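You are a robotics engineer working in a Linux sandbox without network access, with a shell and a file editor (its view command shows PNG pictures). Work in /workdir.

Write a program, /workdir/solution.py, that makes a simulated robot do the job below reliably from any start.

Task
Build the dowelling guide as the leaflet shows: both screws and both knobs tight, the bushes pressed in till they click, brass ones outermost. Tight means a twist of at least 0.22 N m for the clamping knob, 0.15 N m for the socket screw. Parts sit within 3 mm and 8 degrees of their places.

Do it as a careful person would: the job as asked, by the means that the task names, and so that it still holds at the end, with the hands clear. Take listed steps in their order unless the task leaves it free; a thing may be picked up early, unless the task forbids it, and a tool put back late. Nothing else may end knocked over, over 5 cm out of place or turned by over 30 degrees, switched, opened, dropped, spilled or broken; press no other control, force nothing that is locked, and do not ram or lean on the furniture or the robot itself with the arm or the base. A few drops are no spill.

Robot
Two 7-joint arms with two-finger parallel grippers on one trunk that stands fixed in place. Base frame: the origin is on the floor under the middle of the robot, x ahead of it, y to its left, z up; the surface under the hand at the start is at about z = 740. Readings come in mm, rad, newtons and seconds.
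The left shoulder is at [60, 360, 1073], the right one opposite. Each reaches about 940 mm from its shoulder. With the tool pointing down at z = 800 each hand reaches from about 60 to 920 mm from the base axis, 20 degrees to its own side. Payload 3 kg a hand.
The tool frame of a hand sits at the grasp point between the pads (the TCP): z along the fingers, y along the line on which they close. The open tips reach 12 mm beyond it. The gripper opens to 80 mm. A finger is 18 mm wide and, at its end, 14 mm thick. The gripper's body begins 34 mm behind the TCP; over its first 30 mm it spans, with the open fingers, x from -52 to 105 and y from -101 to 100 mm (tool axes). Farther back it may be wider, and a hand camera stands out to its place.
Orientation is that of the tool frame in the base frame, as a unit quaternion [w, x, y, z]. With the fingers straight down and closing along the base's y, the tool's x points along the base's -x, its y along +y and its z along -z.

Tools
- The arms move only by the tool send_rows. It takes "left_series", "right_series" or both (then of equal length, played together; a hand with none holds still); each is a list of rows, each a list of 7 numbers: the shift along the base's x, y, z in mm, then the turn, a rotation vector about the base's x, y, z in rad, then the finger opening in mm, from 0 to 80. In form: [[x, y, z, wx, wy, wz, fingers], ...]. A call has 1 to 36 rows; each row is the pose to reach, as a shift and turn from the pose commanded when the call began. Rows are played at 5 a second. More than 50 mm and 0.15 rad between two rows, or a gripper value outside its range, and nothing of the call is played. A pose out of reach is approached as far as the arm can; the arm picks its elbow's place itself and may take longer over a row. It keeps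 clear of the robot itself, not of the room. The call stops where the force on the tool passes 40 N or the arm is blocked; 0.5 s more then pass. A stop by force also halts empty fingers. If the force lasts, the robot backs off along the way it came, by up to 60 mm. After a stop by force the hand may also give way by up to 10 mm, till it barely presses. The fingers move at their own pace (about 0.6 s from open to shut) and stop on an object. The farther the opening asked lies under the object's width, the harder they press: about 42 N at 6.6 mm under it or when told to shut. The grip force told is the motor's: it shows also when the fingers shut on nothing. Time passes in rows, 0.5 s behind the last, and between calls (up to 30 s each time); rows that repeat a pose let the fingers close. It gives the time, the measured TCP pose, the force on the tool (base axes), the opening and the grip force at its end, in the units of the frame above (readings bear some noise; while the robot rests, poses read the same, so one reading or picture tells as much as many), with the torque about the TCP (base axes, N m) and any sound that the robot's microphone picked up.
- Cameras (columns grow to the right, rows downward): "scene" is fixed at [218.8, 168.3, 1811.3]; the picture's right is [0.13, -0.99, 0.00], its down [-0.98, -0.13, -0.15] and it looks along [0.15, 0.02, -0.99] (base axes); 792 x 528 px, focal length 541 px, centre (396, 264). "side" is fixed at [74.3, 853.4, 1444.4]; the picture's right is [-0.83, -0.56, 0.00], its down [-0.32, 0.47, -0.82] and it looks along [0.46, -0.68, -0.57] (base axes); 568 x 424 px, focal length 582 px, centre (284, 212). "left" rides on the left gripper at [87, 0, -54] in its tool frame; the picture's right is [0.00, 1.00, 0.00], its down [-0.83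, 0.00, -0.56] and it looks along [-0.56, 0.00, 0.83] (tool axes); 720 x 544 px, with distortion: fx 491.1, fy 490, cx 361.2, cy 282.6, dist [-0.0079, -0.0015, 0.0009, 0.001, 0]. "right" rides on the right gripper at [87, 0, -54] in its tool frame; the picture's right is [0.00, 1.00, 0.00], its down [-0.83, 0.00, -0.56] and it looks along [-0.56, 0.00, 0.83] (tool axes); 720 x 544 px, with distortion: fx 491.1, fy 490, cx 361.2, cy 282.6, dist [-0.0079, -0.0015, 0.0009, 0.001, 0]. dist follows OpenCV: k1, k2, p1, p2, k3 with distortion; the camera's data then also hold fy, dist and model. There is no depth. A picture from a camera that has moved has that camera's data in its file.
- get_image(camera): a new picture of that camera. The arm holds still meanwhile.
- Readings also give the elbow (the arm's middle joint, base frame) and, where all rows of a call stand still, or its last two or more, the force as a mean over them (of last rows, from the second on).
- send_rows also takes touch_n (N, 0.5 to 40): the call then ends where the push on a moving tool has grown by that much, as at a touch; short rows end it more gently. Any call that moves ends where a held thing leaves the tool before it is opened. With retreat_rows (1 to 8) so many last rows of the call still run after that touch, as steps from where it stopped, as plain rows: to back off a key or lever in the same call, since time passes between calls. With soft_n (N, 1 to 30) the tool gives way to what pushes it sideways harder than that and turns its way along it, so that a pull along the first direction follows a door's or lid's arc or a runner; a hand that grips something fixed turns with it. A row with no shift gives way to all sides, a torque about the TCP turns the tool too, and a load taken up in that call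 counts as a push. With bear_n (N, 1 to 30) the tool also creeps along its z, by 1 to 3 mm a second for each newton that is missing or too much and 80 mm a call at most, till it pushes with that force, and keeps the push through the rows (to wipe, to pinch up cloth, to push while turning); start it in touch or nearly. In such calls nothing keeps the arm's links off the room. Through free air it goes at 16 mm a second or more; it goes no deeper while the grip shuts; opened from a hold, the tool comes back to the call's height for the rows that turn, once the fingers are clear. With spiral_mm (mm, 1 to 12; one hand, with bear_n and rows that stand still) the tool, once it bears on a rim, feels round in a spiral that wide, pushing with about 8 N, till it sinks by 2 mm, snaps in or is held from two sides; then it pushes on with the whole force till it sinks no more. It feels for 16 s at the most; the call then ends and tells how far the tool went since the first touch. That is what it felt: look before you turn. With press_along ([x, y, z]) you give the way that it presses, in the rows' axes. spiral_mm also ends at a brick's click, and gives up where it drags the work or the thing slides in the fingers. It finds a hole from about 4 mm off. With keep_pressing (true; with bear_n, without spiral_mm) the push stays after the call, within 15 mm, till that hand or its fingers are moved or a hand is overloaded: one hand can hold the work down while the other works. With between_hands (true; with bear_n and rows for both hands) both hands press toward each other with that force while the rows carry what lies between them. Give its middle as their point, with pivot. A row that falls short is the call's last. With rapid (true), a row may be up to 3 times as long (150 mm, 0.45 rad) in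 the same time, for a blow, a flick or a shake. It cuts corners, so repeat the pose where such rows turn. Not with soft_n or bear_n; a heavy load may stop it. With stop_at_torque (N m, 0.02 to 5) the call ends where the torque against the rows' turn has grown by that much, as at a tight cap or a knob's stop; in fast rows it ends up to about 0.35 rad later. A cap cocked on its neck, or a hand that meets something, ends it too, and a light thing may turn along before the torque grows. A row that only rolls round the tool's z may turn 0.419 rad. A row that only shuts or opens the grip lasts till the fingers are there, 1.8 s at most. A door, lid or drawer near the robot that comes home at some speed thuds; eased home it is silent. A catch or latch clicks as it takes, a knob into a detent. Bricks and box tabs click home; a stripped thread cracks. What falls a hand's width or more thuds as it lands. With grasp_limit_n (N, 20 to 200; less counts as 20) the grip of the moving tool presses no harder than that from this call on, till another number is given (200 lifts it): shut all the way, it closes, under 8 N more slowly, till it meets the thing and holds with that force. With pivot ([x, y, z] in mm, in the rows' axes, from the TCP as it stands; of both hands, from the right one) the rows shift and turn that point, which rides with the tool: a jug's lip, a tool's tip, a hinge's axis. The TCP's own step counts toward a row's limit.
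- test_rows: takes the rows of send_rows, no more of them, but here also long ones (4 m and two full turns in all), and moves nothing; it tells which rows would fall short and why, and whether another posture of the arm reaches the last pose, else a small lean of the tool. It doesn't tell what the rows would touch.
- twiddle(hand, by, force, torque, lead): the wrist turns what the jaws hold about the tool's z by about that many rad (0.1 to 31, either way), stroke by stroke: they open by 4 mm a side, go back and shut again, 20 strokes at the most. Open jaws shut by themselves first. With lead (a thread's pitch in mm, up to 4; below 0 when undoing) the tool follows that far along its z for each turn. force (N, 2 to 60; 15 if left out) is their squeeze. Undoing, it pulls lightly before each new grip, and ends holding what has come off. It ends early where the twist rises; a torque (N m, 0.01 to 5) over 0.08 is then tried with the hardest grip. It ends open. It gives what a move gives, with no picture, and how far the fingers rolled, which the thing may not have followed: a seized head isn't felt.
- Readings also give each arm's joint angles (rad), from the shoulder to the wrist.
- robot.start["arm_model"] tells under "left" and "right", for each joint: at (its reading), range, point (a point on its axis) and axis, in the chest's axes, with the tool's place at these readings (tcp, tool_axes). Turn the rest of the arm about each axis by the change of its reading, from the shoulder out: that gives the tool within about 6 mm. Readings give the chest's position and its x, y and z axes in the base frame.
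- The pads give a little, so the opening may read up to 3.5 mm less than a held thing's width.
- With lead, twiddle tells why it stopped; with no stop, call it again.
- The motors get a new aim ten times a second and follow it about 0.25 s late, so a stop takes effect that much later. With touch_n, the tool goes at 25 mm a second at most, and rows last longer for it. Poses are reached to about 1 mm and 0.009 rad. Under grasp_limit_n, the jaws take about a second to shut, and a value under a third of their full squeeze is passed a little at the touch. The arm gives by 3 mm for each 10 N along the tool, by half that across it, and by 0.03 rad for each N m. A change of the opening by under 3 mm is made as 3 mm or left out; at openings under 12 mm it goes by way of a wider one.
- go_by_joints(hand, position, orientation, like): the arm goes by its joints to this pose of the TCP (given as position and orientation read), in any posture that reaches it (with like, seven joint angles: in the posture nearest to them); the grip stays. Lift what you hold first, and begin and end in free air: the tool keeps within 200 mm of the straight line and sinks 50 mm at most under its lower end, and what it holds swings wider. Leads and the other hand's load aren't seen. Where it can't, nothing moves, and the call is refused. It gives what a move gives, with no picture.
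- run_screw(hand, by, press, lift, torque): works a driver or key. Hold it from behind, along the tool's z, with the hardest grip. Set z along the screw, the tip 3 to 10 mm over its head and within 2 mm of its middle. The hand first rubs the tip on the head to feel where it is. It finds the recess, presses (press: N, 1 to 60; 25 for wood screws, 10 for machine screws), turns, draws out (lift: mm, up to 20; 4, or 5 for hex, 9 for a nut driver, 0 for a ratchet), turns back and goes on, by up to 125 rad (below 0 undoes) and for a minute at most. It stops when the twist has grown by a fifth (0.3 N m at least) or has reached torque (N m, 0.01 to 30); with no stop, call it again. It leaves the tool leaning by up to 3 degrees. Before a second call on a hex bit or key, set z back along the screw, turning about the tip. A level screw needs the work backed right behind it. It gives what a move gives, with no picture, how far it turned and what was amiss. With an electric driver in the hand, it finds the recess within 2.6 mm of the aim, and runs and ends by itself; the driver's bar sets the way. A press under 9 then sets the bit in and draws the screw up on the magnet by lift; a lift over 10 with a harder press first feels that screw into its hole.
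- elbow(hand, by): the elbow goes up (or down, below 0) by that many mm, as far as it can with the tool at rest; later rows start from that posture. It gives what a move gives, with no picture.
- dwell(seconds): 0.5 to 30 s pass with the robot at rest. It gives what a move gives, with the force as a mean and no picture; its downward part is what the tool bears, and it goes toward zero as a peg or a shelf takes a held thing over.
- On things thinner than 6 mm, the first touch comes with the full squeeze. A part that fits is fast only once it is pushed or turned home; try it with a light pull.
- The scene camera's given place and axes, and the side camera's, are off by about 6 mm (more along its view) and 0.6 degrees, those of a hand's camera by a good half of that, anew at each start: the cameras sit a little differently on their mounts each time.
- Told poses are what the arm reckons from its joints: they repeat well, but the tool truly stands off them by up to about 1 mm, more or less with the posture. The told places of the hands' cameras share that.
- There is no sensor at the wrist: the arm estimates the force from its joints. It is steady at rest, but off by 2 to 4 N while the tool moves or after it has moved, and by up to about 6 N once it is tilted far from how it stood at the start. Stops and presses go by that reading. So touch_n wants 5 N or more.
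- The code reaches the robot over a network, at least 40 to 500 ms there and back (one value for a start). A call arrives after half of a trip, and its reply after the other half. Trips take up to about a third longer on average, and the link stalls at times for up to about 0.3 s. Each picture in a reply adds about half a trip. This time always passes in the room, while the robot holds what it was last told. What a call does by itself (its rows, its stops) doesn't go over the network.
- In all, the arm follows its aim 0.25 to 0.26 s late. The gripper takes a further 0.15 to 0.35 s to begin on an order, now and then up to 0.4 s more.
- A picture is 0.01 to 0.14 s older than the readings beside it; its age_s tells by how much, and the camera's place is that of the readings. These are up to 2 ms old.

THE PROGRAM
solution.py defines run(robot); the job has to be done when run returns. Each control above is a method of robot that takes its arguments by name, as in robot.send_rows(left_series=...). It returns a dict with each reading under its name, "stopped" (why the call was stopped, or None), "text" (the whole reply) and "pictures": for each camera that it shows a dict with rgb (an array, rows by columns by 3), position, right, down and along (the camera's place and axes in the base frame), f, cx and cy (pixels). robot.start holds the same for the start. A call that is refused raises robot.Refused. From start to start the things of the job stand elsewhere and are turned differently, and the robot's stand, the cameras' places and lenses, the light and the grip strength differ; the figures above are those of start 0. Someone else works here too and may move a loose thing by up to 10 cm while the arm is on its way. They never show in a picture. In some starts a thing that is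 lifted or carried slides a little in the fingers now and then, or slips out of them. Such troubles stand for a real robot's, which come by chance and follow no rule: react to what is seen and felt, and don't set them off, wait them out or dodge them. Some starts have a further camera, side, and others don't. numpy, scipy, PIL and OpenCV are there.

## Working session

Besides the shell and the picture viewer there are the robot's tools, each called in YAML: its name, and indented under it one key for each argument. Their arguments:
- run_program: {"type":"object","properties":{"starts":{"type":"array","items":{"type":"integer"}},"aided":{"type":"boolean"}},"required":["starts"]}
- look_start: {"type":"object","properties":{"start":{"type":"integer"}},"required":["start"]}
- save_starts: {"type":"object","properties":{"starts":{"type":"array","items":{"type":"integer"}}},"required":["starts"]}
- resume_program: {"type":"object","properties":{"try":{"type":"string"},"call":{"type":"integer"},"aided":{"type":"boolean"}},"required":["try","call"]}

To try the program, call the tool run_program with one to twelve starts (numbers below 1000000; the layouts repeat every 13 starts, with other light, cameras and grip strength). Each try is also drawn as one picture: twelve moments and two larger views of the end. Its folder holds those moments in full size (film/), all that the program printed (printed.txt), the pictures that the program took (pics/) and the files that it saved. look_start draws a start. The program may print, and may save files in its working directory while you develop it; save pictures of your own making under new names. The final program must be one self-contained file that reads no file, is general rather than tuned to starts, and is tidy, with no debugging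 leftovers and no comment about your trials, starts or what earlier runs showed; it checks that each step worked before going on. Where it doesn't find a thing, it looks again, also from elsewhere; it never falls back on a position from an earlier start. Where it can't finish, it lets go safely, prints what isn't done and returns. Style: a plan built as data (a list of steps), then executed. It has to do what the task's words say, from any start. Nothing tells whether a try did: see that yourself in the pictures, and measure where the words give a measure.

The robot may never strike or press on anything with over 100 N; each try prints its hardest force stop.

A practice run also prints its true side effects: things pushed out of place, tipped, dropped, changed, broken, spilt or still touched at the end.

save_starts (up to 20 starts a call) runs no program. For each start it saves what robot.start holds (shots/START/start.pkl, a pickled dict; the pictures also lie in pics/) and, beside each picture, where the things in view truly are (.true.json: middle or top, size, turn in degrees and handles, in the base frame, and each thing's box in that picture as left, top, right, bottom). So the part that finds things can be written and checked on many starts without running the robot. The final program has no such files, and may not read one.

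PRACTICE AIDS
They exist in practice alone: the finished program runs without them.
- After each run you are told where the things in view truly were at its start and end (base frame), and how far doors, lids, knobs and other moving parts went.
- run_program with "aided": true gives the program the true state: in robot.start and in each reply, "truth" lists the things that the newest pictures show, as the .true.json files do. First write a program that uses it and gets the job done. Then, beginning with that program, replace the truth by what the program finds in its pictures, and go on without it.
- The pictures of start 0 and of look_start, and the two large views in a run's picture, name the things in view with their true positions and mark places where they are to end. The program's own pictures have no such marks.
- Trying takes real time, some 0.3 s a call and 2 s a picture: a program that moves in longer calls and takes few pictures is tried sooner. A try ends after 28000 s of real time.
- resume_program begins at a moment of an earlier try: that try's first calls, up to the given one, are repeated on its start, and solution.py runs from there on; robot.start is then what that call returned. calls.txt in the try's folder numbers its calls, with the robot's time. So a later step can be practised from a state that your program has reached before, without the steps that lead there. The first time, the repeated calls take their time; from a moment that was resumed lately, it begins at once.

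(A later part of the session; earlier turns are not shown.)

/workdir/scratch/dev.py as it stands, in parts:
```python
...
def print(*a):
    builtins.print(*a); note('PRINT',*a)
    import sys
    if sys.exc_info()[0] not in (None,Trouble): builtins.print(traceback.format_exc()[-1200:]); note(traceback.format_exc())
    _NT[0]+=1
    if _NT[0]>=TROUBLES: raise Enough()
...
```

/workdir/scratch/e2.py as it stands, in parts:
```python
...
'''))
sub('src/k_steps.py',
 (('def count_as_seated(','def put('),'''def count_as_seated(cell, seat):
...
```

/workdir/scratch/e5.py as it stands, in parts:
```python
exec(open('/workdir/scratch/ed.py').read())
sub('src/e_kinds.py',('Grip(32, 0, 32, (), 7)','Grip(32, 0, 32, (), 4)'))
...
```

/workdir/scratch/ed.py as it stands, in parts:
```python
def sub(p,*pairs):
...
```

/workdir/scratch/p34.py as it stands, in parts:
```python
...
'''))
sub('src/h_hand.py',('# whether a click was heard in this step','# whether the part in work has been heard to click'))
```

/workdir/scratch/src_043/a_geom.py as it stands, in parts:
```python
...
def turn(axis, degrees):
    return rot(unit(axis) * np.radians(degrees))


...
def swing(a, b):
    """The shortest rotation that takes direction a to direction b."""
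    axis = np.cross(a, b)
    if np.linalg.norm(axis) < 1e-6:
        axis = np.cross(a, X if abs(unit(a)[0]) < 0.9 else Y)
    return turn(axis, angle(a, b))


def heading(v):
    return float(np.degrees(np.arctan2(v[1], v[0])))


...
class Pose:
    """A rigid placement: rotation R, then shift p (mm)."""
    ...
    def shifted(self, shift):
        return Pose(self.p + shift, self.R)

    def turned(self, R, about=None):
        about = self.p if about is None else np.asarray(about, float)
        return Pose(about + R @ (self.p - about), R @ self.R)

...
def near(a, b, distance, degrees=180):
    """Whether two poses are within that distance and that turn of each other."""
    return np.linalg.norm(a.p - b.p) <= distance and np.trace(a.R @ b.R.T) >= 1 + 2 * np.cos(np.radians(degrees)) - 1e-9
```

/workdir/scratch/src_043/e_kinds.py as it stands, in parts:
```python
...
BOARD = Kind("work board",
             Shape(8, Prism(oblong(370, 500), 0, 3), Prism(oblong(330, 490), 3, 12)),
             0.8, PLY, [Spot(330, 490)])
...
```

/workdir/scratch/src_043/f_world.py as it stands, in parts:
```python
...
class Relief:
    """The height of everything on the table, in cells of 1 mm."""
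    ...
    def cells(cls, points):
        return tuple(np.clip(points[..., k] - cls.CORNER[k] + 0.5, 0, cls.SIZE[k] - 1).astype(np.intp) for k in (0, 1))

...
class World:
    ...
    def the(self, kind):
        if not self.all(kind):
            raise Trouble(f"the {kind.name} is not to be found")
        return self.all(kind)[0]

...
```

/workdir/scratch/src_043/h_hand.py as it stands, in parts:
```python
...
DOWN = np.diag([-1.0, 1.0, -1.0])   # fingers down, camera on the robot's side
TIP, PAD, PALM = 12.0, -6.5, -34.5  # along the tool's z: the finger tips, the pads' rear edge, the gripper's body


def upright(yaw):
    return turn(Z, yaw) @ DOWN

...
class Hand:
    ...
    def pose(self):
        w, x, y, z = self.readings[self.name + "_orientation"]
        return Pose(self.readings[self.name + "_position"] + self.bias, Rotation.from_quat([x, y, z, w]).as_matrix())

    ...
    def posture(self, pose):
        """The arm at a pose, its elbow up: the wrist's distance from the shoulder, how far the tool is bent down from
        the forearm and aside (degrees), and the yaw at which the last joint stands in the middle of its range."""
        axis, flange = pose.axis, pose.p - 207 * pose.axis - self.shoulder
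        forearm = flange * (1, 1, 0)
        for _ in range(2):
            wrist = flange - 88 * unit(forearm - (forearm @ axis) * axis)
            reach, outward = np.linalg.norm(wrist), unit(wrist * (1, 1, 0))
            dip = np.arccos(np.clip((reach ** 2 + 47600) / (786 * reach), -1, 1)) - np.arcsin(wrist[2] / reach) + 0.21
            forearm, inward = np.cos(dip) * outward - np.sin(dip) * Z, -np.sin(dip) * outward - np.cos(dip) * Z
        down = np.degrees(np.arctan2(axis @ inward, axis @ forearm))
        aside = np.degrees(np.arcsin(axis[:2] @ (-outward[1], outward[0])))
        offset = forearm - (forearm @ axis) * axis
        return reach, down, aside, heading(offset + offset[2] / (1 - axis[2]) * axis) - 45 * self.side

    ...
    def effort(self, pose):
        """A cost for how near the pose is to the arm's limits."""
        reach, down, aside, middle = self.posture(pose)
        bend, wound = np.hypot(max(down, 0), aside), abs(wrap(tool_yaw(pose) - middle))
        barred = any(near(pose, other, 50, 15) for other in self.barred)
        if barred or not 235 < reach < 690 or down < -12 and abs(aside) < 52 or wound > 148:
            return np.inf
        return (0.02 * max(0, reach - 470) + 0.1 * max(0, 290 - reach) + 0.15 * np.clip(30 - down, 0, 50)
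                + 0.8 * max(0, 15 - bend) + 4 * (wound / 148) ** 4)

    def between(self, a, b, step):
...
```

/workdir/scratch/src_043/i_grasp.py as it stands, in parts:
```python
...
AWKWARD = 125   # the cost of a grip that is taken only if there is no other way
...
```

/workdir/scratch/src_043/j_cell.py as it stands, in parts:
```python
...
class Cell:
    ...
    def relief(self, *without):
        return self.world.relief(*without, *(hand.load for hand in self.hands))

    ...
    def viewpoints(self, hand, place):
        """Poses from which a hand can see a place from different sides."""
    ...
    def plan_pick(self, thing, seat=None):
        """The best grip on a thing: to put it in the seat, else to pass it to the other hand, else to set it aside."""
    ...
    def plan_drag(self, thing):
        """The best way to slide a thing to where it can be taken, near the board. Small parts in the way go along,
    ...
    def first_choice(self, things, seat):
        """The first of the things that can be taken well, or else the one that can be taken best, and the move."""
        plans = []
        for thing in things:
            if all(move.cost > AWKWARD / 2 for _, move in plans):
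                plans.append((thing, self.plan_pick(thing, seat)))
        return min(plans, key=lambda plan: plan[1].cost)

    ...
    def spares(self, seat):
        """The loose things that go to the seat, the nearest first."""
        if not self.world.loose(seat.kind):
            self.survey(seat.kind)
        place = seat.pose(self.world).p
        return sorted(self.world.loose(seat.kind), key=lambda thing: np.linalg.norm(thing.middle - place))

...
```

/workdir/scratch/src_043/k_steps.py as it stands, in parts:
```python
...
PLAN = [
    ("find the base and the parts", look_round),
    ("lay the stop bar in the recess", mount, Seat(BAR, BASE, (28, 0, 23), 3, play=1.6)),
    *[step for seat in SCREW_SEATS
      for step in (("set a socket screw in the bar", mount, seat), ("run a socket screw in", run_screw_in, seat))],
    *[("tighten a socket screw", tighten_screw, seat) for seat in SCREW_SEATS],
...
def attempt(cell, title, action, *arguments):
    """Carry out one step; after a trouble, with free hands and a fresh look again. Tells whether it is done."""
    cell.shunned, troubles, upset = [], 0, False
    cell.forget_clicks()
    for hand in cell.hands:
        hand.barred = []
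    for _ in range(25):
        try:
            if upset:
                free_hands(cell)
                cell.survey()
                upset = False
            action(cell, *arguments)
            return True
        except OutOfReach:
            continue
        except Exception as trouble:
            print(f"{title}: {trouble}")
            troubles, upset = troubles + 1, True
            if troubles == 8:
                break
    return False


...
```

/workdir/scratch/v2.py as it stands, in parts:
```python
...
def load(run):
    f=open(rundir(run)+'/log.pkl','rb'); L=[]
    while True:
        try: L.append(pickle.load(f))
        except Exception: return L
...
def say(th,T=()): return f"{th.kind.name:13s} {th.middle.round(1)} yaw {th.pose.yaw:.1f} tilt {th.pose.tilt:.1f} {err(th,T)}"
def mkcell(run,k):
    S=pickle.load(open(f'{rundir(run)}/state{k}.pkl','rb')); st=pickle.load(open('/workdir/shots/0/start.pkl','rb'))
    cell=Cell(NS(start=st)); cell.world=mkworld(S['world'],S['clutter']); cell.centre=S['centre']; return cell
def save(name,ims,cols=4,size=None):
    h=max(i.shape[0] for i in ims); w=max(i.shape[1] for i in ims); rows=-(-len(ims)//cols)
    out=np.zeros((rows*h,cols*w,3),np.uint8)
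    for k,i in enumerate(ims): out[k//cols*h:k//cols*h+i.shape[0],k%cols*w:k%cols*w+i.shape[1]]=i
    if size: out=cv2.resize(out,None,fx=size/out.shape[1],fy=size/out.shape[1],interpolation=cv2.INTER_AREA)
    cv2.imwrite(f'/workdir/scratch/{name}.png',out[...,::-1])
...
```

View /workdir/scratch/o.png

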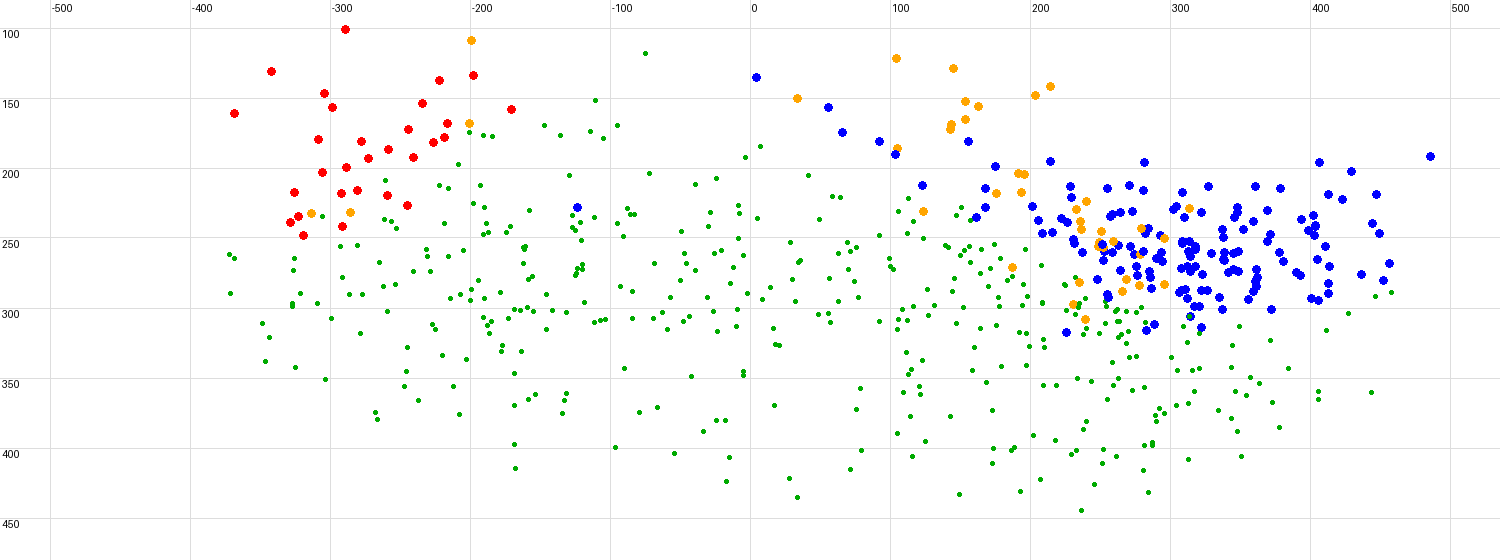

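```bash
cd /workdir && cat > scratch/z10.py <<'E'
exec(open('/workdir/scratch/v2.py').read())
out=pickle.load(open('/workdir/runs/046_start11/reach.pkl','rb'))+[('right',*o[1:]) for o in pickle.load(open('/workdir/runs/045_start11/reach.pkl','rb'))[:70]]
cell=mkcell('043_start167',21); H=dict(zip(('left','right'),cell.hands))
D=[]
for name,p,Rm,poses,t in out:
    h=H[name]; g=Pose(p,Rm); fl=g.p-207*g.axis
    D.append((np.hypot(*(fl-h.shoulder)[:2]),np.hypot(*(fl-h.shoulder*(1,-1,1))[:2]),'fall short' in t,h.effort(g)))
D=np.array(D)
for k,name in ((0,'own'),(1,'other')):
    print(name,' '.join(f"{lo}:{int(D[m,2].sum())}/{m.sum()}" for lo in range(120,330,15) if (m:=(D[:,k]>=lo)&(D[:,k]<lo+15)).any()))
print('effort',' '.join(f"{lo}-{hi}:{int(D[m,2].sum())}/{m.sum()}" for lo,hi in ((0,5),(5,9),(9,15),(15,25),(25,40),(40,999),(999,np.inf)) if (m:=(D[:,3]>=lo)&(D[:,3]<=hi)).any()))
bad=[]
for x in (225,245,265,290,330):
    print(x,[ '%d%d'%tuple(len(cell.viewpoints(h,np.array([x,y,750.]))) for h in cell.hands) for y in (-360,-300,-200,0,200,300,345,380)])
E
timeout 250 python3 scratch/z10.py
python3 - <<'E'
exec(open('/workdir/scratch/ed.py').read())
sub('src/h_hand.py',('''        """A cost for how near the pose is to the arm's limits."""''','''        """A cost for how near the pose is to the arm's limits, or its flange to either of the shoulders."""'''),
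('''        return (0.02 * max(0, reach - 470) + 0.1 * max(0, 290 - reach) + 0.15 * np.clip(30 - down, 0, 50)
                + 0.8 * max(0, 15 - bend) + 4 * (wound / 148) ** 4)''',
'''        x, y, _ = pose.p - FLANGE * pose.axis - self.shoulder
        cramp = max(0, 262 - np.hypot(x, y), 208 - np.hypot(x, y + 2 * self.shoulder[1]))
        return (0.02 * max(0, reach - 470) + 0.1 * max(0, 290 - reach) + 0.15 * np.clip(30 - down, 0, 50)
                + 0.8 * max(0, 15 - bend) + 4 * (wound / 148) ** 4 + 0.7 * cramp)'''),
('pose.p - 207 * pose.axis - self.shoulder\n        forearm','pose.p - FLANGE * pose.axis - self.shoulder\n        forearm'),
('''the gripper's body


def upright''','''the gripper's body
FLANGE = 207.0                      # from the TCP back to the arm's last joint


def upright'''))
E
echo AFTER; timeout 250 python3 scratch/z10.py
```

```text
own 135:1/1 150:5/5 165:18/18 180:14/14 195:30/30 210:38/38 225:40/40 240:16/23 255:5/29 270:5/30 285:4/23 300:0/28 315:2/19
other 120:2/2 135:2/2 150:11/11 165:9/10 180:18/24 195:4/19 210:2/18 225:0/19 240:0/22 255:0/10 270:0/17 285:1/19 300:0/15 315:0/19
effort 0-5:65/360 5-9:90/191 9-15:65/97 15-25:16/22
225 ['32', '33', '33', '33', '33', '33', '23', '23']
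245 ['33', '33', '33', '33', '33', '33', '33', '33']
265 ['33', '33', '33', '33', '33', '33', '33', '33']
290 ['33', '33', '33', '33', '33', '33', '33', '33']
330 ['33', '33', '33', '33', '33', '33', '33', '33']
AFTER
own 135:1/1 150:5/5 165:18/18 180:14/14 195:30/30 210:38/38 225:40/40 240:16/23 255:5/29 270:5/30 285:4/23 300:0/28 315:2/19
other 120:2/2 135:2/2 150:11/11 165:9/10 180:18/24 195:4/19 210:2/18 225:0/19 240:0/22 255:0/10 270:0/17 285:1/19 300:0/15 315:0/19
effort 0-5:7/285 5-9:11/111 9-15:11/56 15-25:39/50 25-40:68/68 40-999:100/100
225 ['32', '33', '33', '33', '33', '33', '23', '21']
245 ['33', '33', '33', '33', '33', '33', '33', '33']
265 ['33', '33', '33', '33', '33', '33', '33', '33']
290 ['33', '33', '33', '33', '33', '33', '33', '33']
330 ['33', '33', '33', '33', '33', '33', '33', '33']
```

```bash
cd /workdir && python3 - <<'E'
exec(open('/workdir/scratch/ed.py').read())
sub('src/h_hand.py',('''        barred = any(near(pose, other, 50, 15) for other in self.barred)
        if barred or not 235 < reach < 690 or down < -12 and abs(aside) < 52 or wound > 148:
            return np.inf
        x, y, _ = pose.p - FLANGE * pose.axis - self.shoulder
        cramp = max(0, 262 - np.hypot(x, y), 208 - np.hypot(x, y + 2 * self.shoulder[1]))
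''','''        x, y, _ = pose.p - FLANGE * pose.axis - self.shoulder
        cramp = max(0, 262 - np.hypot(x, y), 208 - np.hypot(x, y + 2 * self.shoulder[1]))
        barred = any(near(pose, other, 50, 15) for other in self.barred)
        if barred or not 235 < reach < 690 or down < -12 and abs(aside) < 52 or wound > 148 or cramp > 28:
            return np.inf
'''))
sub('src/k_steps.py',('for _ in range(25):','for _ in range(40):'))
E
cat > scratch/z11.py <<'E'
exec(open('/workdir/scratch/v2.py').read())
def mv(m):
    if not m.tool: return 'NONE'
    fl=m.tool.p-207*m.tool.axis
    return f"cost {m.cost:.1f} {m.hand.name} p{m.tool.p.round()} flange{fl.round()} eff {m.hand.effort(m.tool):.1f} lean {180-m.tool.tilt:.0f} held{m.held.p.round(1)} w {m.width} o {m.opening}"
for run,k in (('043_start167',21),('040_start141',21),('038_start128',21),('041_start146',10),('043_start172',10),('038_start120',10),('043_start179',2)):
    cell=mkcell(run,k); seat=PLAN[k][2]; t=time.process_time()
    th,m=cell.first_choice(cell.spares(seat),seat); print(run,k,say(th),mv(m),f'cpu {time.process_time()-t:.1f}')
    if m.cost>AWKWARD:
        r=cell.plan_drag(th); print('   drag',r and (r[0].name,r[1].p,r[2]))
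E
timeout 400 python3 scratch/z11.py
```

```text
043_start167 21 brass bush    [261.4 326.3 750.7] yaw -178.9 tilt 73.8  cost 110.3 right p[259. 336. 764.] flange[209. 229. 934.] eff 16.4 lean 35 held[ 2.6  9.8 22.5] w 19.8 o 31.8 cpu 7.7
040_start141 21 brass bush    [261.9 327.9 748.1] yaw -179.4 tilt 75.5  cost 85.5 right p[262. 331. 756.] flange[262. 279. 956.] eff 4.0 lean 15 held[ 0.   6.7 14.9] w 19.8 o 31.8 cpu 8.1
038_start128 21 brass bush    [262.8 326.9 751.4] yaw -179.0 tilt 74.2  cost 76.3 right p[263. 320. 758.] flange[264. 263. 958.] eff 4.2 lean 16 held[0.  8.7 4.9] w 19.8 o 24.8 cpu 8.8
041_start146 10 spacer        [310.  -49.7 763. ] yaw 5.0 tilt 0.0  cost 8.7 left p[310. -50. 771.] flange[310. -50. 978.] eff 2.3 lean 0 held[ 0.   0.  18.7] w 30 o 42 cpu 0.9
043_start172 10 spacer        [310.5 -49.5 763. ] yaw 94.7 tilt 0.0  cost 8.7 left p[311. -50. 771.] flange[311. -50. 978.] eff 2.3 lean 0 held[ 0.   0.  18.7] w 30 o 42 cpu 0.4
038_start120 10 spacer        [311.1 -50.2 763. ] yaw 95.2 tilt 0.0  cost 8.6 left p[311. -50. 771.] flange[311. -50. 978.] eff 2.3 lean 0 held[ 0.   0.  18.7] w 30 o 42 cpu 0.3
043_start179 2 socket screw  [ 489.6 -210.8  757.7] yaw -101.8 tilt 82.1  cost 116.7 right p[ 488. -214.  772.] flange[ 476. -110.  950.] eff 0.0 lean 30 held[ 3.4 14.  16. ] w 32 o 45 cpu 9.0
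```

```bash
cd /workdir && cat > scratch/z12.py <<'E'
exec(open('/workdir/scratch/z11.py').read().split('for run,k')[0])
ims=[]
for run,k in (('043_start167',21),('040_start141',21)):
    cell=mkcell(run,k); seat=PLAN[k][2]; th=cell.spares(seat)[0]
    print(run,say(cell.world.the(BOARD)),th.pose.axis)
    h=cell.relief(th).heights; c=Relief.cells(th.middle); ims.append(cv2.resize(cv2.applyColorMap(np.clip((h[c[0]-70:c[0]+70,c[1]-70:c[1]+70]-738)*8,0,255).astype(np.uint8),cv2.COLORMAP_TURBO)[::-1,::-1,::-1],None,fx=4,fy=4,interpolation=0))
    if '167' in run:
        th.pose=th.pose.turned(swing(th.pose.axis,turn(Z,heading(th.pose.axis))@turn(Y,71.4)@Z),th.middle); th.pose=th.pose.shifted(np.array([262,327,748.3])-th.middle)
        for n in range(5):
            m=cell.plan_pick(th,seat); print('  ',mv(m))
            if not m.tool: break
            m.hand.barred.append(m.tool)
        r=cell.plan_drag(th); print('   drag',r and (r[0].name,r[1].p,r[2]))
save('o',ims,2)
E
timeout 400 python3 scratch/z12.py
```

```text
043_start167 work board    [440.3  64.7 746. ] yaw 0.1 tilt 0.0  [-0.02  0.96  0.28]
   cost 134.2 right p[259. 333. 763.] flange[212. 198. 913.] eff 18.4 lean 44 held[ 3.2 12.1 20.5] w 19.8 o 24.8
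   cost 136.5 right p[255. 324. 762.] flange[229. 286. 964.] eff 20.1 lean 13 held[ 6.8 13.7  9.9] w 19.8 o 28.8
   cost 138.7 right p[255. 324. 762.] flange[229. 286. 964.] eff 22.3 lean 13 held[ 6.8 13.7  9.9] w 19.8 o 28.8
   cost 154.8 right p[259. 336. 763.] flange[211. 247. 944.] eff 19.3 lean 29 held[ 5.7 10.  23.5] w 19.8 o 35.8
   cost 164.2 right p[259. 334. 763.] flange[203. 245. 942.] eff 25.5 lean 30 held[ 0.  12.2 20.9] w 19.8 o 35.8
   drag ('right', array([254.2 , 338.33, 773.4 ]), array([-11.8,   9.9,   0. ]))
040_start141 work board    [440.2  65.6 746. ] yaw -180.0 tilt 0.0  [-0.01  0.97  0.25]
```

View /workdir/scratch/o.png

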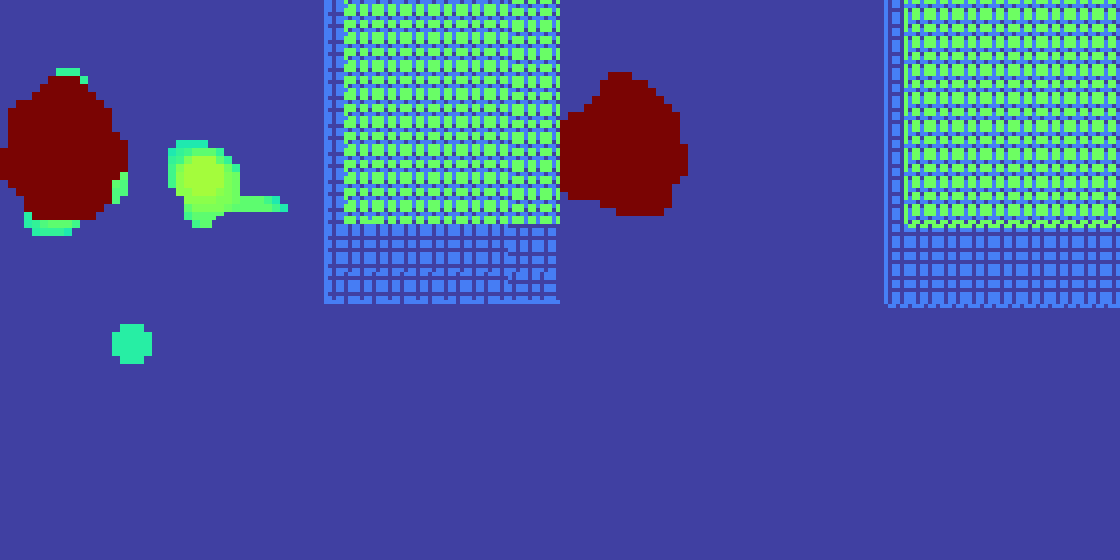

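```bash
cd /workdir && cat src/b_view.py src/c_shape.py src/d_fit.py
```

```text
# ---------------------------------------------------------------- pictures

CAMERA = Pose((87, 0, -54), np.column_stack([Y, (-0.8272, 0, -0.5619), (-0.5619, 0, 0.8272)]))   # in the tool frame


def box_corners(x, y, z):
    return np.array([(a, b, c) for a in x for b in y for c in z], float)


def sampled(image, pixels):
    grid = np.asarray(pixels, np.float32).reshape(len(pixels), -1, 2)
    found = cv2.remap(image, grid[..., 0], grid[..., 1], cv2.INTER_LINEAR, borderMode=cv2.BORDER_REPLICATE)
    return found.reshape(*pixels.shape[:-1], *image.shape[2:]).astype(np.float32)


class View:
    """A hand camera's picture. The hand's bias and its camera's mount (shift and rotation in the camera's
    axes) correct the told place; its white is the colour that the work board has in this camera."""

    def __init__(self, picture, hand):
        self.rgb, self.opening, self.white = np.asarray(picture["rgb"]), hand.width, hand.white
        self.height, self.width = self.rgb.shape[:2]
        self.focal = np.array([picture["f"], picture.get("fy", picture["f"])], float)
        self.centre = np.array([picture["cx"], picture["cy"]], float)
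        self.dist = np.array(picture.get("dist", np.zeros(5)), float)
        u, _, vt = np.linalg.svd(np.column_stack([picture[k] for k in ("right", "down", "along")]))
        self.told = Pose(picture["position"] + hand.bias, u @ vt)
        self.tool = self.told @ CAMERA.inv()
        self.remount(hand.mount)
        coarse = np.log(cv2.blur(self.rgb[..., 1], (8, 8))[::16, ::16] + np.float32(6))
        self.light = np.maximum(ndimage.percentile_filter(coarse, 75, 11), np.percentile(coarse, 75) - 0.4)

    def remount(self, mount):
        self.mount = np.array(mount, float)
        self.pose = self.told @ Pose(mount[:3], rot(mount[3:]))
        self.fingers = np.zeros((self.height, self.width), np.uint8)
        for side in (1, -1):
            inner = side * (self.opening / 2 - 0.5)
            corners = np.vstack([box_corners((-11, 11), (inner, inner + side * 18), (13,)),
                                 box_corners((-13, 14), (inner, inner + side * 36), (-30,))])
            cv2.fillConvexPoly(self.fingers, cv2.convexHull(self.project(self.tool(corners)).astype(np.int32)), 1)

    def depth(self, points):
        return (np.asarray(points, float) - self.pose.p) @ self.pose.axis

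    def project(self, points):
        local = (np.asarray(points, float) - self.pose.p) @ self.pose.R
        x, y = (local[..., k] / np.maximum(local[..., 2], 1.0) for k in (0, 1))
        k1, k2, p1, p2, k3 = self.dist
        r2 = np.minimum(x * x + y * y, 2.0)
        radial = 1 + r2 * (k1 + r2 * (k2 + r2 * k3))
        bent = np.stack([x * radial + 2 * p1 * x * y + p2 * (r2 + 2 * x * x),
                         y * radial + 2 * p2 * x * y + p1 * (r2 + 2 * y * y)], -1)
        return bent * self.focal + self.centre

    def sees(self, points, margin=4):
        """Which points lie in the picture and not behind a finger."""
        pixels = self.project(points)
        inside = ((pixels >= margin) & (pixels < (self.width - margin, self.height - margin))).all(-1)
        column, row = np.moveaxis(np.clip(pixels, 0, (self.width - 1, self.height - 1)).astype(int), -1, 0)
        between = np.abs((points - self.tool.p) @ self.tool.R[:, 1]) < self.opening / 2 - 0.5
        return inside & (between | (self.fingers[row, column] == 0))

    def colours(self, pixels):
        return sampled(self.rgb, pixels)

    def tints(self, points):
        """At the points, as logarithms: redness and yellowness over the board's, brightness over that around."""
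        pixels = self.project(points)
        red, green, blue = np.moveaxis(np.log(self.colours(pixels) + 6), -1, 0)
        around = sampled(self.light, pixels / 16)
        return np.stack([red - green - self.white[0], green - blue - self.white[1], green - around], -1)

    def edges_near(self, pixels, normals, reach):
        """Along each normal: the offset (px) and the contrast of the clearest edge, nearer ones preferred."""
        steps = np.arange(-reach - 2, reach + 2.1, 0.5)
        along = normals[:, ::-1] * (1, -1)
        line = pixels[:, None] + normals[:, None] * steps[:, None]
        profile = sum((self.colours(line + k * along[:, None]) / 255) ** 1.5 for k in (-1.2, 0, 1.2)) / 3
        profile = (profile[:, :-2] + profile[:, 1:-1] + profile[:, 2:]) / 3
        slope = np.linalg.norm(profile[:, 4:] - profile[:, :-4], axis=2)
        level = np.log(profile + 0.04)
        contrast = np.linalg.norm(level[:, 5:-1] - level[:, 1:-5], axis=2)
        contrast *= (slope[:, 1:-1] >= slope[:, :-2]) & (slope[:, 1:-1] > slope[:, 2:])
        steps = steps[4:-4]
        merit = np.sqrt(contrast) * np.exp(-0.5 * (steps / (0.8 * reach)) ** 2)
        rows, best = np.arange(len(pixels)), merit.argmax(1)
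        before, top, after = (slope[rows, best + k] for k in range(3))
        fine = 0.25 * (before - after) / np.minimum(before - 2 * top + after, -1e-6)
        return steps[best] + np.clip(fine, -0.25, 0.25), contrast[rows, best]


class EdgeMap:
    """How clear an edge of each direction is round a point of a view, smeared by about 2 mm."""
    DIRECTIONS = 8

    def __init__(self, view, centre, radius):
        scale = view.focal[0] / view.depth(centre)
        self.size = min(2 * int(1.5 * radius * scale) + 1, view.width + 40)
        self.corner = np.clip(np.round(view.project(centre)) - self.size // 2, -20, view.width + 20 - self.size)
        pixels = lattice(np.arange(self.size), np.arange(self.size))[..., ::-1] + self.corner
        level = cv2.GaussianBlur(np.log((view.colours(pixels) / 255) ** 1.5 + 0.04), (0, 0), 0.8)
        dx, dy = (cv2.Sobel(level, cv2.CV_32F, *order, scale=0.3) for order in ((1, 0), (0, 1)))
        turns = np.arange(self.DIRECTIONS) * np.pi / self.DIRECTIONS
        across = [np.linalg.norm(float(np.cos(a)) * dx + float(np.sin(a)) * dy, axis=2) for a in turns]
        smear = np.ones((2 * round(0.7 * scale) + 1,) * 2)
        layers = [np.clip((across[k] - 1.5 * across[k - self.DIRECTIONS // 2]) / 0.3, 0, 1) for k in range(len(turns))]
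        self.clarity = np.ravel([cv2.GaussianBlur(cv2.dilate(layer, smear), (0, 0), 0.7 * scale) for layer in layers])

    def total(self, pixels, normals, shifts):
        """The sum over the edge points, for each shift (px) of them all."""
        direction = np.round(np.arctan2(normals[:, 1], normals[:, 0]) * self.DIRECTIONS / np.pi) % self.DIRECTIONS
        first = (direction * self.size ** 2 + np.round(pixels - self.corner) @ (1, self.size)).astype(int)
        return self.clarity.take(first[:, None] + (np.round(shifts) @ (1, self.size)).astype(int), mode="clip").sum(0)


# ---------------------------------------------------------------- shapes

def circle(radius, x=0.0, y=0.0, lobes=0.0):
    a = np.linspace(0, 2 * np.pi, 72, endpoint=False)
    radius = radius + lobes * np.cos(6 * a)
    return np.column_stack([x + radius * np.cos(a), y + radius * np.sin(a)])


def oblong(length, width, x=0.0, y=0.0):
    return np.array([[1, 1], [-1, 1], [-1, -1], [1, -1]]) * (length / 2, width / 2) + (x, y)


def rounded(length, width, radius):
    return np.repeat(oblong(length - 2 * radius, width - 2 * radius), 18, 0) + circle(radius)


class Prism:
    """An outline (counter-clockwise) with holes, drawn out from level low to level high, its rims rounded."""
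    CELL = 0.25

    def __init__(self, outline, low, high, holes=(), rounding=0.0):
        self.outline, self.low, self.high, self.holes, self.rounding = outline, low, high, holes, rounding
        self.corner = outline.min(0) - 1
        self.mask = np.zeros(np.ceil((outline.max(0) + 1 - self.corner) / self.CELL).astype(int)[::-1], np.uint8)
        for value, ring in [(1, outline)] + [(0, hole) for hole in holes]:
            cv2.fillPoly(self.mask, [np.round((ring - self.corner) / self.CELL).astype(np.int32)], value)

    def placed(self, pose):
        """The same prism at an upright pose."""
        outline, *holes = (ring @ pose.R[:2, :2].T + pose.p[:2] for ring in (self.outline, *self.holes))
        return Prism(outline, self.low + pose.p[2], self.high + pose.p[2], holes, self.rounding)

    def contains(self, points):
        inside = (points[..., 2] > self.low) & (points[..., 2] < self.high)
        cell = np.round((points[inside][:, :2] - self.corner) / self.CELL).astype(int)
        ix, iy = (np.clip(cell[:, k], 0, self.mask.shape[1 - k] - 1) for k in (0, 1))
        inside[inside] = self.mask[iy, ix] > 0
        return inside

    def rims(self, spacing):
        """Points on the upper and lower rims: place, tangent, the normals of the two faces that meet there,
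        the rounding, and whether the rim is a hole's."""
        for ring, is_hole in [(self.outline, False)] + [(hole[::-1], True) for hole in self.holes]:
            closed = np.vstack([ring, ring[:1]])
            run = np.r_[0, np.cumsum(np.linalg.norm(np.diff(closed, axis=0), axis=1))]
            count = max(16, int(run[-1] / spacing))
            at = (np.arange(count) + 0.5) * run[-1] / count
            xy = np.column_stack([np.interp(at, run, closed[:, k]) for k in (0, 1)])
            tangent = np.pad(unit(np.diff(closed, axis=0))[np.searchsorted(run, at) - 1], ((0, 0), (0, 1)))
            for level, up in ((self.high, 1), (self.low, -1)):
                yield (np.column_stack([xy, np.full(count, level)]), tangent, np.cross(tangent, Z),
                       np.tile(up * Z, (count, 1)), np.full(count, self.rounding), np.full(count, is_hole))

    def uprights(self, eye, spacing):
        """Points on the upright lines that show from eye: outlines against the background, and corners."""
        sides = np.roll(self.outline, -1, 0) - self.outline
        offset = eye[:2] - self.outline
        facing = sides[:, 1] * offset[:, 0] - sides[:, 0] * offset[:, 1] > 0
        before = np.roll(facing, 1)
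        corners = self.outline[facing | before if len(sides) == 4 else facing != before]
        height = self.high - self.low - 2 * self.rounding
        count = max(1, int(height / spacing))
        levels = self.low + self.rounding + (np.arange(count) + 0.5) * height / count
        return np.column_stack([np.repeat(corners, count, 0), np.tile(levels, len(corners))])

    def skin(self, spacing):
        """Points all over the surface, the holes left closed."""
        ring = np.vstack([rim[0] for rim in self.rims(spacing) if not rim[5][0] and rim[3][0, 2] > 0])[:, :2]
        face = lattice(*(np.arange(a, b, spacing) for a, b in zip(self.outline.min(0), self.outline.max(0))))
        filled = Prism(self.outline, -1, 1).contains(np.pad(face, ((0, 0), (0, 0), (0, 1))))
        levels = np.linspace(self.low, self.high, 2 + int((self.high - self.low) / spacing))
        layers = [(ring, level) for level in levels] + [(face[filled], self.low), (face[filled], self.high)]
        return np.vstack([np.column_stack([xy, np.full(len(xy), level)]) for xy, level in layers])


class Shape:
    """A solid made of prisms, which can tell the edges that show from a viewpoint."""
    MARCH = np.array([0.8, 1.3, 2, 3, 4, 5.5, 7, 9, 11, 13.5, 16, 19, 22, 26, 30, 35, 41, 48, 56, 65, 75, 86])

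    def __init__(self, spacing, *prisms):
        self.prisms, self.spacing = prisms, spacing
        rims = [np.concatenate(column) for column in zip(*(rim for prism in prisms for rim in prism.rims(spacing)))]
        point, _, side, cap = rims[:4]
        covered = self.contains(point - 0.4 * side + 0.4 * cap)
        flush = self.contains(point + 0.4 * side - 0.4 * cap) | covered & ~self.contains(point + 0.4 * side + 0.4 * cap)
        rims[4] = rims[4] * ~covered
        self.rims = [column[~flush] for column in rims]
        self.skin = np.vstack([prism.skin(1.4) for prism in prisms]).astype(np.float32)
        self.sample = np.random.default_rng(0).permutation(self.skin)[:400].astype(float)
        self.middle = self.skin[:, 2].max() / 2 * Z
        self.radius = float(np.linalg.norm(self.skin - self.middle, axis=1).max())

    def contains(self, points):
        return np.any([prism.contains(points) for prism in self.prisms], axis=0)

    def hides(self, points, eye):
        return self.contains(points[:, None] + unit(eye - points)[:, None] * self.MARCH[:, None]).any(1)

    def screens(self, points, eye):
        """Like hides, for points of other things."""
        sight = unit(eye - points)
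        nearest = ((self.middle - points) * sight).sum(1)
        close = np.linalg.norm(points + nearest[:, None] * sight - self.middle, axis=1) < self.radius
        runs = nearest[close, None] + np.arange(-self.radius, self.radius, 1.8)
        close[close] = (self.contains(points[close, None] + sight[close, None] * runs[..., None]) & (runs > 1.5)).any(1)
        return close

    def edges(self, eye):
        """Points on the edges that show from eye, and their tangents."""
        point, tangent, side, cap, rounding, hole = self.rims
        sight = unit(eye - point)
        cap_shows, side_shows = (sight * cap).sum(1) > 0.05, (sight * side).sum(1) > 0.05
        crease = cap_shows & side_shows
        keep = (cap_shows | side_shows & ~hole) & ~(crease & (rounding > 2))
        keep[keep] = ~self.hides((point + 0.3 * side + 0.3 * cap)[keep], eye)
        grazed = unit(np.cross(tangent, sight))
        grazed *= np.sign((grazed * (side + cap)).sum(1, keepdims=True))
        point = point + rounding[:, None] * (np.where(crease[:, None], unit(side + cap), grazed) - side - cap)
        upright = np.vstack([prism.uprights(eye, self.spacing) for prism in self.prisms])
        aside = 0.45 * unit(np.cross(eye - upright, Z))
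        upright = upright[~(self.hides(upright + aside, eye) & self.hides(upright - aside, eye))]
        return np.vstack([point[keep], upright]), np.vstack([tangent[keep], np.tile(Z, (len(upright), 1))])


# ---------------------------------------------------------------- fitting shapes to pictures

def shown(points, view, others):
    """Which points the view shows, past the other things."""
    keep = view.sees(points)
    for other in others:
        local = other.pose.inv()
        keep[keep] = ~other.shape.screens(local(points[keep]), local(view.pose.p))
    return keep


def outline(shape, pose, view, others=()):
    """The shape's edge points that the view shows: their places, pixels and normals in the picture."""
    points, tangents = shape.edges(pose.inv()(view.pose.p))
    points, tangents = pose(points), tangents @ pose.R.T
    pixels = view.project(points)
    ahead = view.project(points + tangents) - pixels
    keep = shown(points, view, others) & (np.linalg.norm(ahead, axis=1) * view.depth(points) > 0.25 * view.focal[0])
    return points[keep], pixels[keep], unit(ahead[keep])[:, ::-1] * (1, -1)


def fit(shape, pose, views, slack, reaches=(4, 3, 2, 2), others=(), axes=np.eye(3), calibrate=False):
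    """Draw the shape onto the pictures' edges. `slack` tells how far the pose may be off: mm along and degrees
    about the given axes. With `calibrate`, the mount of the views' camera is fitted as well."""
    start = pose
    stiffness = 1 / np.r_[slack[:3], np.radians(slack[3:]), [4] * 3, [0.01] * 3] ** 2
    for reach in reaches:
        middle = pose(shape.middle)
        rows, offsets, weights = [np.zeros((0, 12))], [[]], [[]]
        for view in views:
            points, pixels, normals = outline(shape, pose, view, others)
            if len(points) < 8:
                continue
            offset, contrast = view.edges_near(pixels, normals, reach)
            local = (points - view.pose.p) @ view.pose.R
            slope = normals * view.focal / local[:, 2:]
            slope = np.column_stack([slope, -(slope * local[:, :2]).sum(1) / local[:, 2]])
            pull = slope @ view.pose.R.T
            lever = np.cross(points - middle, pull)
            rows.append(np.hstack([pull @ axes, lever @ axes, -slope, -np.cross(local, slope)]))
            offsets.append(offset)
            weights.append(np.minimum(contrast / 0.3, 1) ** 2 * min(1, 60 / len(points)))
        size = 12 if calibrate else 6
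        rows, offsets, weights = np.vstack(rows)[:, :size], np.concatenate(offsets), np.concatenate(weights)
        moved = np.r_[(middle - start(shape.middle)) @ axes, rotvec(pose.R @ start.R.T) @ axes, views[0].mount]
        step = np.zeros(size)
        for scale in (reach, reach / 2, reach / 4, reach / 5):
            trusted = rows.T * weights / (1 + ((offsets - rows @ step) / scale) ** 2)
            step = np.linalg.solve(trusted @ rows + np.diag(stiffness[:size]),
                                   trusted @ offsets - (stiffness * moved)[:size])
        pose = pose.turned(rot(axes @ step[3:6]), middle).shifted(axes @ step[:3])
        if calibrate:
            for view in views:
                view.remount(moved[6:] + step[6:])
    return pose


def agreement(shape, pose, views, others=()):
    """The share of the shape's edges that the pictures bear out, from 0 to 1. Edges of all directions count alike."""
    marks, counts = np.zeros(4), np.full(4, 1e-3)
    for view in views:
        points, pixels, normals = outline(shape, pose, view, others)
        if len(points) >= 8:
            tolerance = max(1.0, 0.25 * view.focal[0] / view.depth(points).mean())
            offset, contrast = view.edges_near(pixels, normals, 2 * tolerance)
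            direction = np.round(np.arctan2(normals[:, 1], normals[:, 0]) * 4 / np.pi).astype(int) % 4
            marks += np.bincount(direction, np.minimum(contrast / 0.3, 1) * np.exp(-0.5 * (offset / tolerance) ** 2), 4)
            counts += np.bincount(direction, minlength=4)
    return float(np.average((marks / counts) ** 0.5, weights=np.minimum(counts, counts.sum() / 10)) ** 2)
```

```bash
cd /workdir && cat src/g_find.py; cat src/*.py > solution.py; cp solution.py scratch/clean.py; python3 scratch/lint.py; awk 'length>120' solution.py | wc -l; grep -n -i -E "truth|open\(|pickle|trial|debug|todo|start [0-9]" solution.py
```

```text
# ---------------------------------------------------------------- finding things

SURE, LIKELY = 0.8, 0.65        # merits: to find a thing, to see a known one again
FAIR, DOUBTFUL = 0.45, 0.3      # to see it just where it was, to look closer


def merit(kind, pose, views, others):
    """How well edges and colour bear out that the thing is there: about 1 if it is."""
    points, matches = pose(kind.shape.sample), []
    for view in views:
        showing = ~kind.shape.hides(kind.shape.sample, pose.inv()(view.pose.p)) & shown(points, view, others)
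        if showing.any():
            matches.extend(kind.paint.match(view.tints(points[showing])))
    return agreement(kind.shape, pose, views, others) / kind.clarity * min(1, sum(matches) / (0.35 * len(matches) + 1))


def borne_out(thing, worth, pose, least):
    """Whether a find shows a known thing again. The merit `least` will do if it is just where it was."""
    return worth > max(least, LIKELY) or worth > least and np.linalg.norm(pose(thing.shape.middle) - thing.middle) < 2.5


def facing(views, point, most=4):
    """Some of the views that show the point, from directions as different as can be."""
    left = sorted((view for view in views if view.sees(point[None], 20)[0]), key=lambda view: view.depth(point))
    chosen = left[:1]
    while len(chosen) < min(most, len(left)):
        sights = [view.pose.p - point for view in chosen]
        chosen.append(max(left, key=lambda view: min(angle(view.pose.p - point, sight) for sight in sights)))
    return chosen


def attitudes(kind, yaw, leaning):
    """The ways that a thing may be turned, on level ground or leaning. A long one is known to lie at about the yaw."""
    step, leaning = min(15.0, 230 / kind.shape.radius), leaning and kind.steepest
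    for tilt in np.arange(0, kind.steepest + 1, 15) if leaning else kind.tilts:
        if kind.small:
            yaws = np.linspace(0, 360, 1 + int(360 / step * np.sin(np.radians(tilt))), endpoint=False)
            pitches, spins = [0], np.arange(0, kind.period or 1, step)
        else:
            yaws = [yaw + flip + off for flip in (0, 180) for off in np.arange(-5, 5.1, step)]
            pitches, spins = np.arange(-28, 29, 7) if leaning else [0], [0]
        for way, pitch, spin in product(yaws, pitches, spins):
            yield turn(Z, way) @ turn(X, pitch) @ turn(Y, tilt) @ turn(Z, spin)


def likeliest(finds):
    return max(finds, key=lambda find: find[0], default=(0.0, None))


def settle(kind, pose, views, ground, others):
    """Fit a thing to the views, flat on the ground if that does about as well. Tells the merit and the pose."""
    lean = 12 if kind.small else 2 if kind.grips else 0.01
    pose = fit(kind.shape, pose, views, (3, 3, 2 if kind.grips else 0.01, lean, lean, 10), (6, 4, 3, 2), others)
    worth = merit(kind, pose, views, others)
    if kind.grips and min(pose.tilt, 180 - pose.tilt) < 12 and worth > DOUBTFUL:
        flat = pose.turned(swing(pose.axis, Z * np.sign(pose.axis[2])), pose(kind.shape.middle))
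        drop = ground.gap(flat(kind.shape.sample), 1)
        if abs(drop) < 5:
            flat = fit(kind.shape, flat.shifted(-drop * Z), views, (2, 2, 0.01, 0.01, 0.01, 5), (5, 3, 2), others)
            if (flat_worth := merit(kind, flat, views, others)) > worth - 0.07:
                return flat_worth + 0.02, flat
    return worth, pose


def search(kind, place, yaw, leaning, views, ground, others):
    """The best pose, and its merit, for a thing whose spot lies within about 10 mm of the place."""
    shape = kind.shape
    views = facing(views, place)
    if len(views) < 2:
        return 0.0, None
    ticks = np.linspace(-1, 1, 7) * (max(25, shape.radius) if kind.grips else 25)
    around = ground.at(place + lattice(ticks, ticks, [0]))
    if kind.small:
        levels = np.arange(around.min(), around.max() + 1.6, 3)[:12]
    else:
        levels = np.unique(around.round())[:8] if kind.grips else [np.median(around)]
    shifts = lattice(np.arange(-10, 11, 2), np.arange(-10, 11, 2), np.subtract(levels, levels[0])).reshape(-1, 3)
    anchor, guesses = kind.landmark, []
    maps = [EdgeMap(view, place, shape.radius + np.linalg.norm(anchor - shape.middle) + 20) for view in views]
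    for R in attitudes(kind, yaw, leaning):
        pose = Pose((*(place - R @ anchor)[:2], levels[0] - (shape.sample @ R[2]).min()), R)
        total, count = np.zeros(len(shifts)), 10
        for view, edges in zip(views, maps):
            _, pixels, normals = outline(shape, pose, view)
            total += edges.total(pixels, normals, view.project(pose(anchor) + shifts) - view.project(pose(anchor)))
            count += len(pixels)
        guesses.append((total.max() / count, pose.shifted(shifts[total.argmax()])))
    guesses.sort(key=lambda guess: -guess[0])
    return likeliest(settle(kind, pose, views, ground, others) for _, pose in guesses[:3])


def peaks(share, weight, width, length, most):
    """Where a map (cells of 2 mm) shows a patch of this size: how clearly, the cell, and the patch's yaw."""
    border = 4 + 0.1 * width
    ticks = np.arange(-int(np.hypot(width, length) / 4 + border), int(np.hypot(width, length) / 4 + border) + 1) * 2.0
    yaws, responses = np.arange(0, 180, max(4, 400 // length) if length > width else 180), []
    for yaw in yaws:
        x, y = np.moveaxis(np.abs(lattice(ticks, ticks) @ turn(Z, yaw)[:2, :2]), -1, 0)
        outside = np.maximum(x - width / 2, y - length / 2) if length > width else np.hypot(x, y) - width / 2
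        core, ring = outside <= 0, (outside > 2) * (outside <= 2 + border) * np.where(x < width / 2, length / width, 1)
        responses.append(cv2.filter2D(share.astype(np.float32), -1, core / core.sum() - ring / ring.sum()))
    best, found = np.max(responses, 0) * weight, []
    while len(found) < most and best.max() > 0.08:
        cell = np.unravel_index(best.argmax(), best.shape)
        found.append((best[cell], cell, yaws[np.argmax([response[cell] for response in responses])]))
        cv2.circle(best, cell[::-1], int(4 + length / 5), 0, -1)
    return found


class Survey:
    """Brings the world up to date from pairs of views that cover the work place."""

    def __init__(self, world, centre, pairs):
        self.world, self.centre, self.views = world, centre, [view for pair in pairs for view in pair]
        self.plan = Relief.ground_plan(2)
        clouds = [stereo(*pair) for pair in pairs]
        self.scan, points = consensus(clouds), np.vstack(clouds)
        self.sheets = leaning_sheets(points[np.abs(Relief(self.scan).at(points, 0) - points[:, 2]) < 12])

    def run(self):
        """Keep what is still there, and search for the rest. Tells the doubtful finds, likeliest first."""
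        world = self.world
        world.clutter = self.sheets
        for thing in list(world.things):
            if not thing.seated and not self.shows(thing):
                world.lose(thing)
        for kind in world.missing():
            self.find(kind, False)
        doubts = [doubt for kind in world.missing() for doubt in self.find(kind, True)]
        self.mark_clutter()
        return [Thing(kind, pose) for _, kind, pose in sorted(doubts, key=lambda doubt: -doubt[0])]

    def shows(self, thing):
        """Whether a thing is where it was, or as good as."""
        kind, views, others = self.world.looks(thing.kind), facing(self.views, thing.middle), self.world.beside(thing)
        if not views or merit(kind, thing.pose, views, others) > SURE:
            return bool(views)
        worth, pose = settle(kind, thing.pose, views, self.world.ground(), others)
        if worth > (SURE if kind.grips else LIKELY):
            self.world.update(thing, pose)
        return thing.pose is pose

    def mark_clutter(self):
        """Clutter is what the scan shows beyond the known things and the fringes that stereo gives them."""
        self.world.clutter = self.sheets
        known = self.world.relief().heights
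        blobs = ndimage.label(self.scan > cv2.dilate(known, disc(6)) + 9)[0]
        real = np.unique(blobs[self.scan > cv2.dilate(known, disc(24)) + 9])
        self.world.clutter = np.maximum(self.sheets, self.scan * np.isin(blobs, real))

    def painted(self, paint, surface, where):
        """For these cells of the surface: the share of the views that show the colour there."""
        points, total, count = np.dstack([self.plan, surface])[where], np.zeros(where.sum()), np.full(where.sum(), 0.3)
        for view in self.views:
            seen = np.flatnonzero(view.sees(points))
            for part in np.array_split(seen, 1 + len(seen) // 30000) if len(seen) else ():
                total[part] += paint.match(view.tints(points[part]))
            count[seen] += 1
        share = np.zeros(where.shape)
        share[where] = total / count
        return share

    def hints(self, kind, spot, ground, thorough):
        """Places and yaws where the thing may be: patches of its colour, and bumps that nothing explains."""
        floor, tops = ground.at(self.plan), self.world.relief().at(self.plan, 3)
        off = np.abs(self.plan - self.centre[:2])
        near = (off < (340, 420)).all(-1) & (self.sheets[::2, ::2] <= TABLE)
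        weight = near * (tops < floor + 8) * np.where((off < (240, 280)).all(-1), 1, 0.6)
        bumps = np.clip((self.scan[::2, ::2] - tops - 3) / 10, 0, 1)
        share = self.painted(kind.paint, floor + spot.height, near)
        found = peaks(share * (bumps if spot.bump else 1), weight, spot.width, spot.length, kind.count + 3)
        if thorough and kind.small:
            found[1:1] = peaks(bumps * (0.3 + share), weight, 1.3 * kind.shape.radius, 1.3 * kind.shape.radius, 3)
        places = [(self.centre, 0)] * (kind is BOARD)
        for _, cell, yaw in found:
            if all(np.linalg.norm(self.plan[cell] - place[:2]) > 7 for place, _ in places):
                places.append((np.r_[self.plan[cell], floor[cell] + spot.height], yaw))
        return places

    def find(self, kind, thorough):
        """Add the things of a kind that are clearly seen. Tells the doubtful finds with their merits."""
        world, ground, looks, doubts = self.world, self.world.ground(), self.world.looks(kind), []
        for place, yaw in (hint for spot in looks.spots for hint in self.hints(looks, spot, ground, thorough)):
            worth, pose = search(looks, place, yaw, thorough, self.views, ground, world.beside())
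            if worth > SURE and world.vacant(kind, pose):
                world.add(kind, pose)
            elif worth > DOUBTFUL:
                doubts.append((worth, kind, pose))
            if kind not in world.missing():
                return []
        return doubts
unused arg meeting _barred
undefined set()
2220 lines; Counter()
0
```

```bash
cd /workdir && cat src/*.py > solution.py && python3 -m py_compile solution.py && rm -rf scratch/src_047 && cp -r src scratch/src_047 && cp solution.py scratch/sol_047.py && md5sum solution.py && ls runs | grep -E "start(18[0-9]|19[0-9])$"
```

```text
9dc73ab65d6c76fee60ee7a0b2ee1914  solution.py
```

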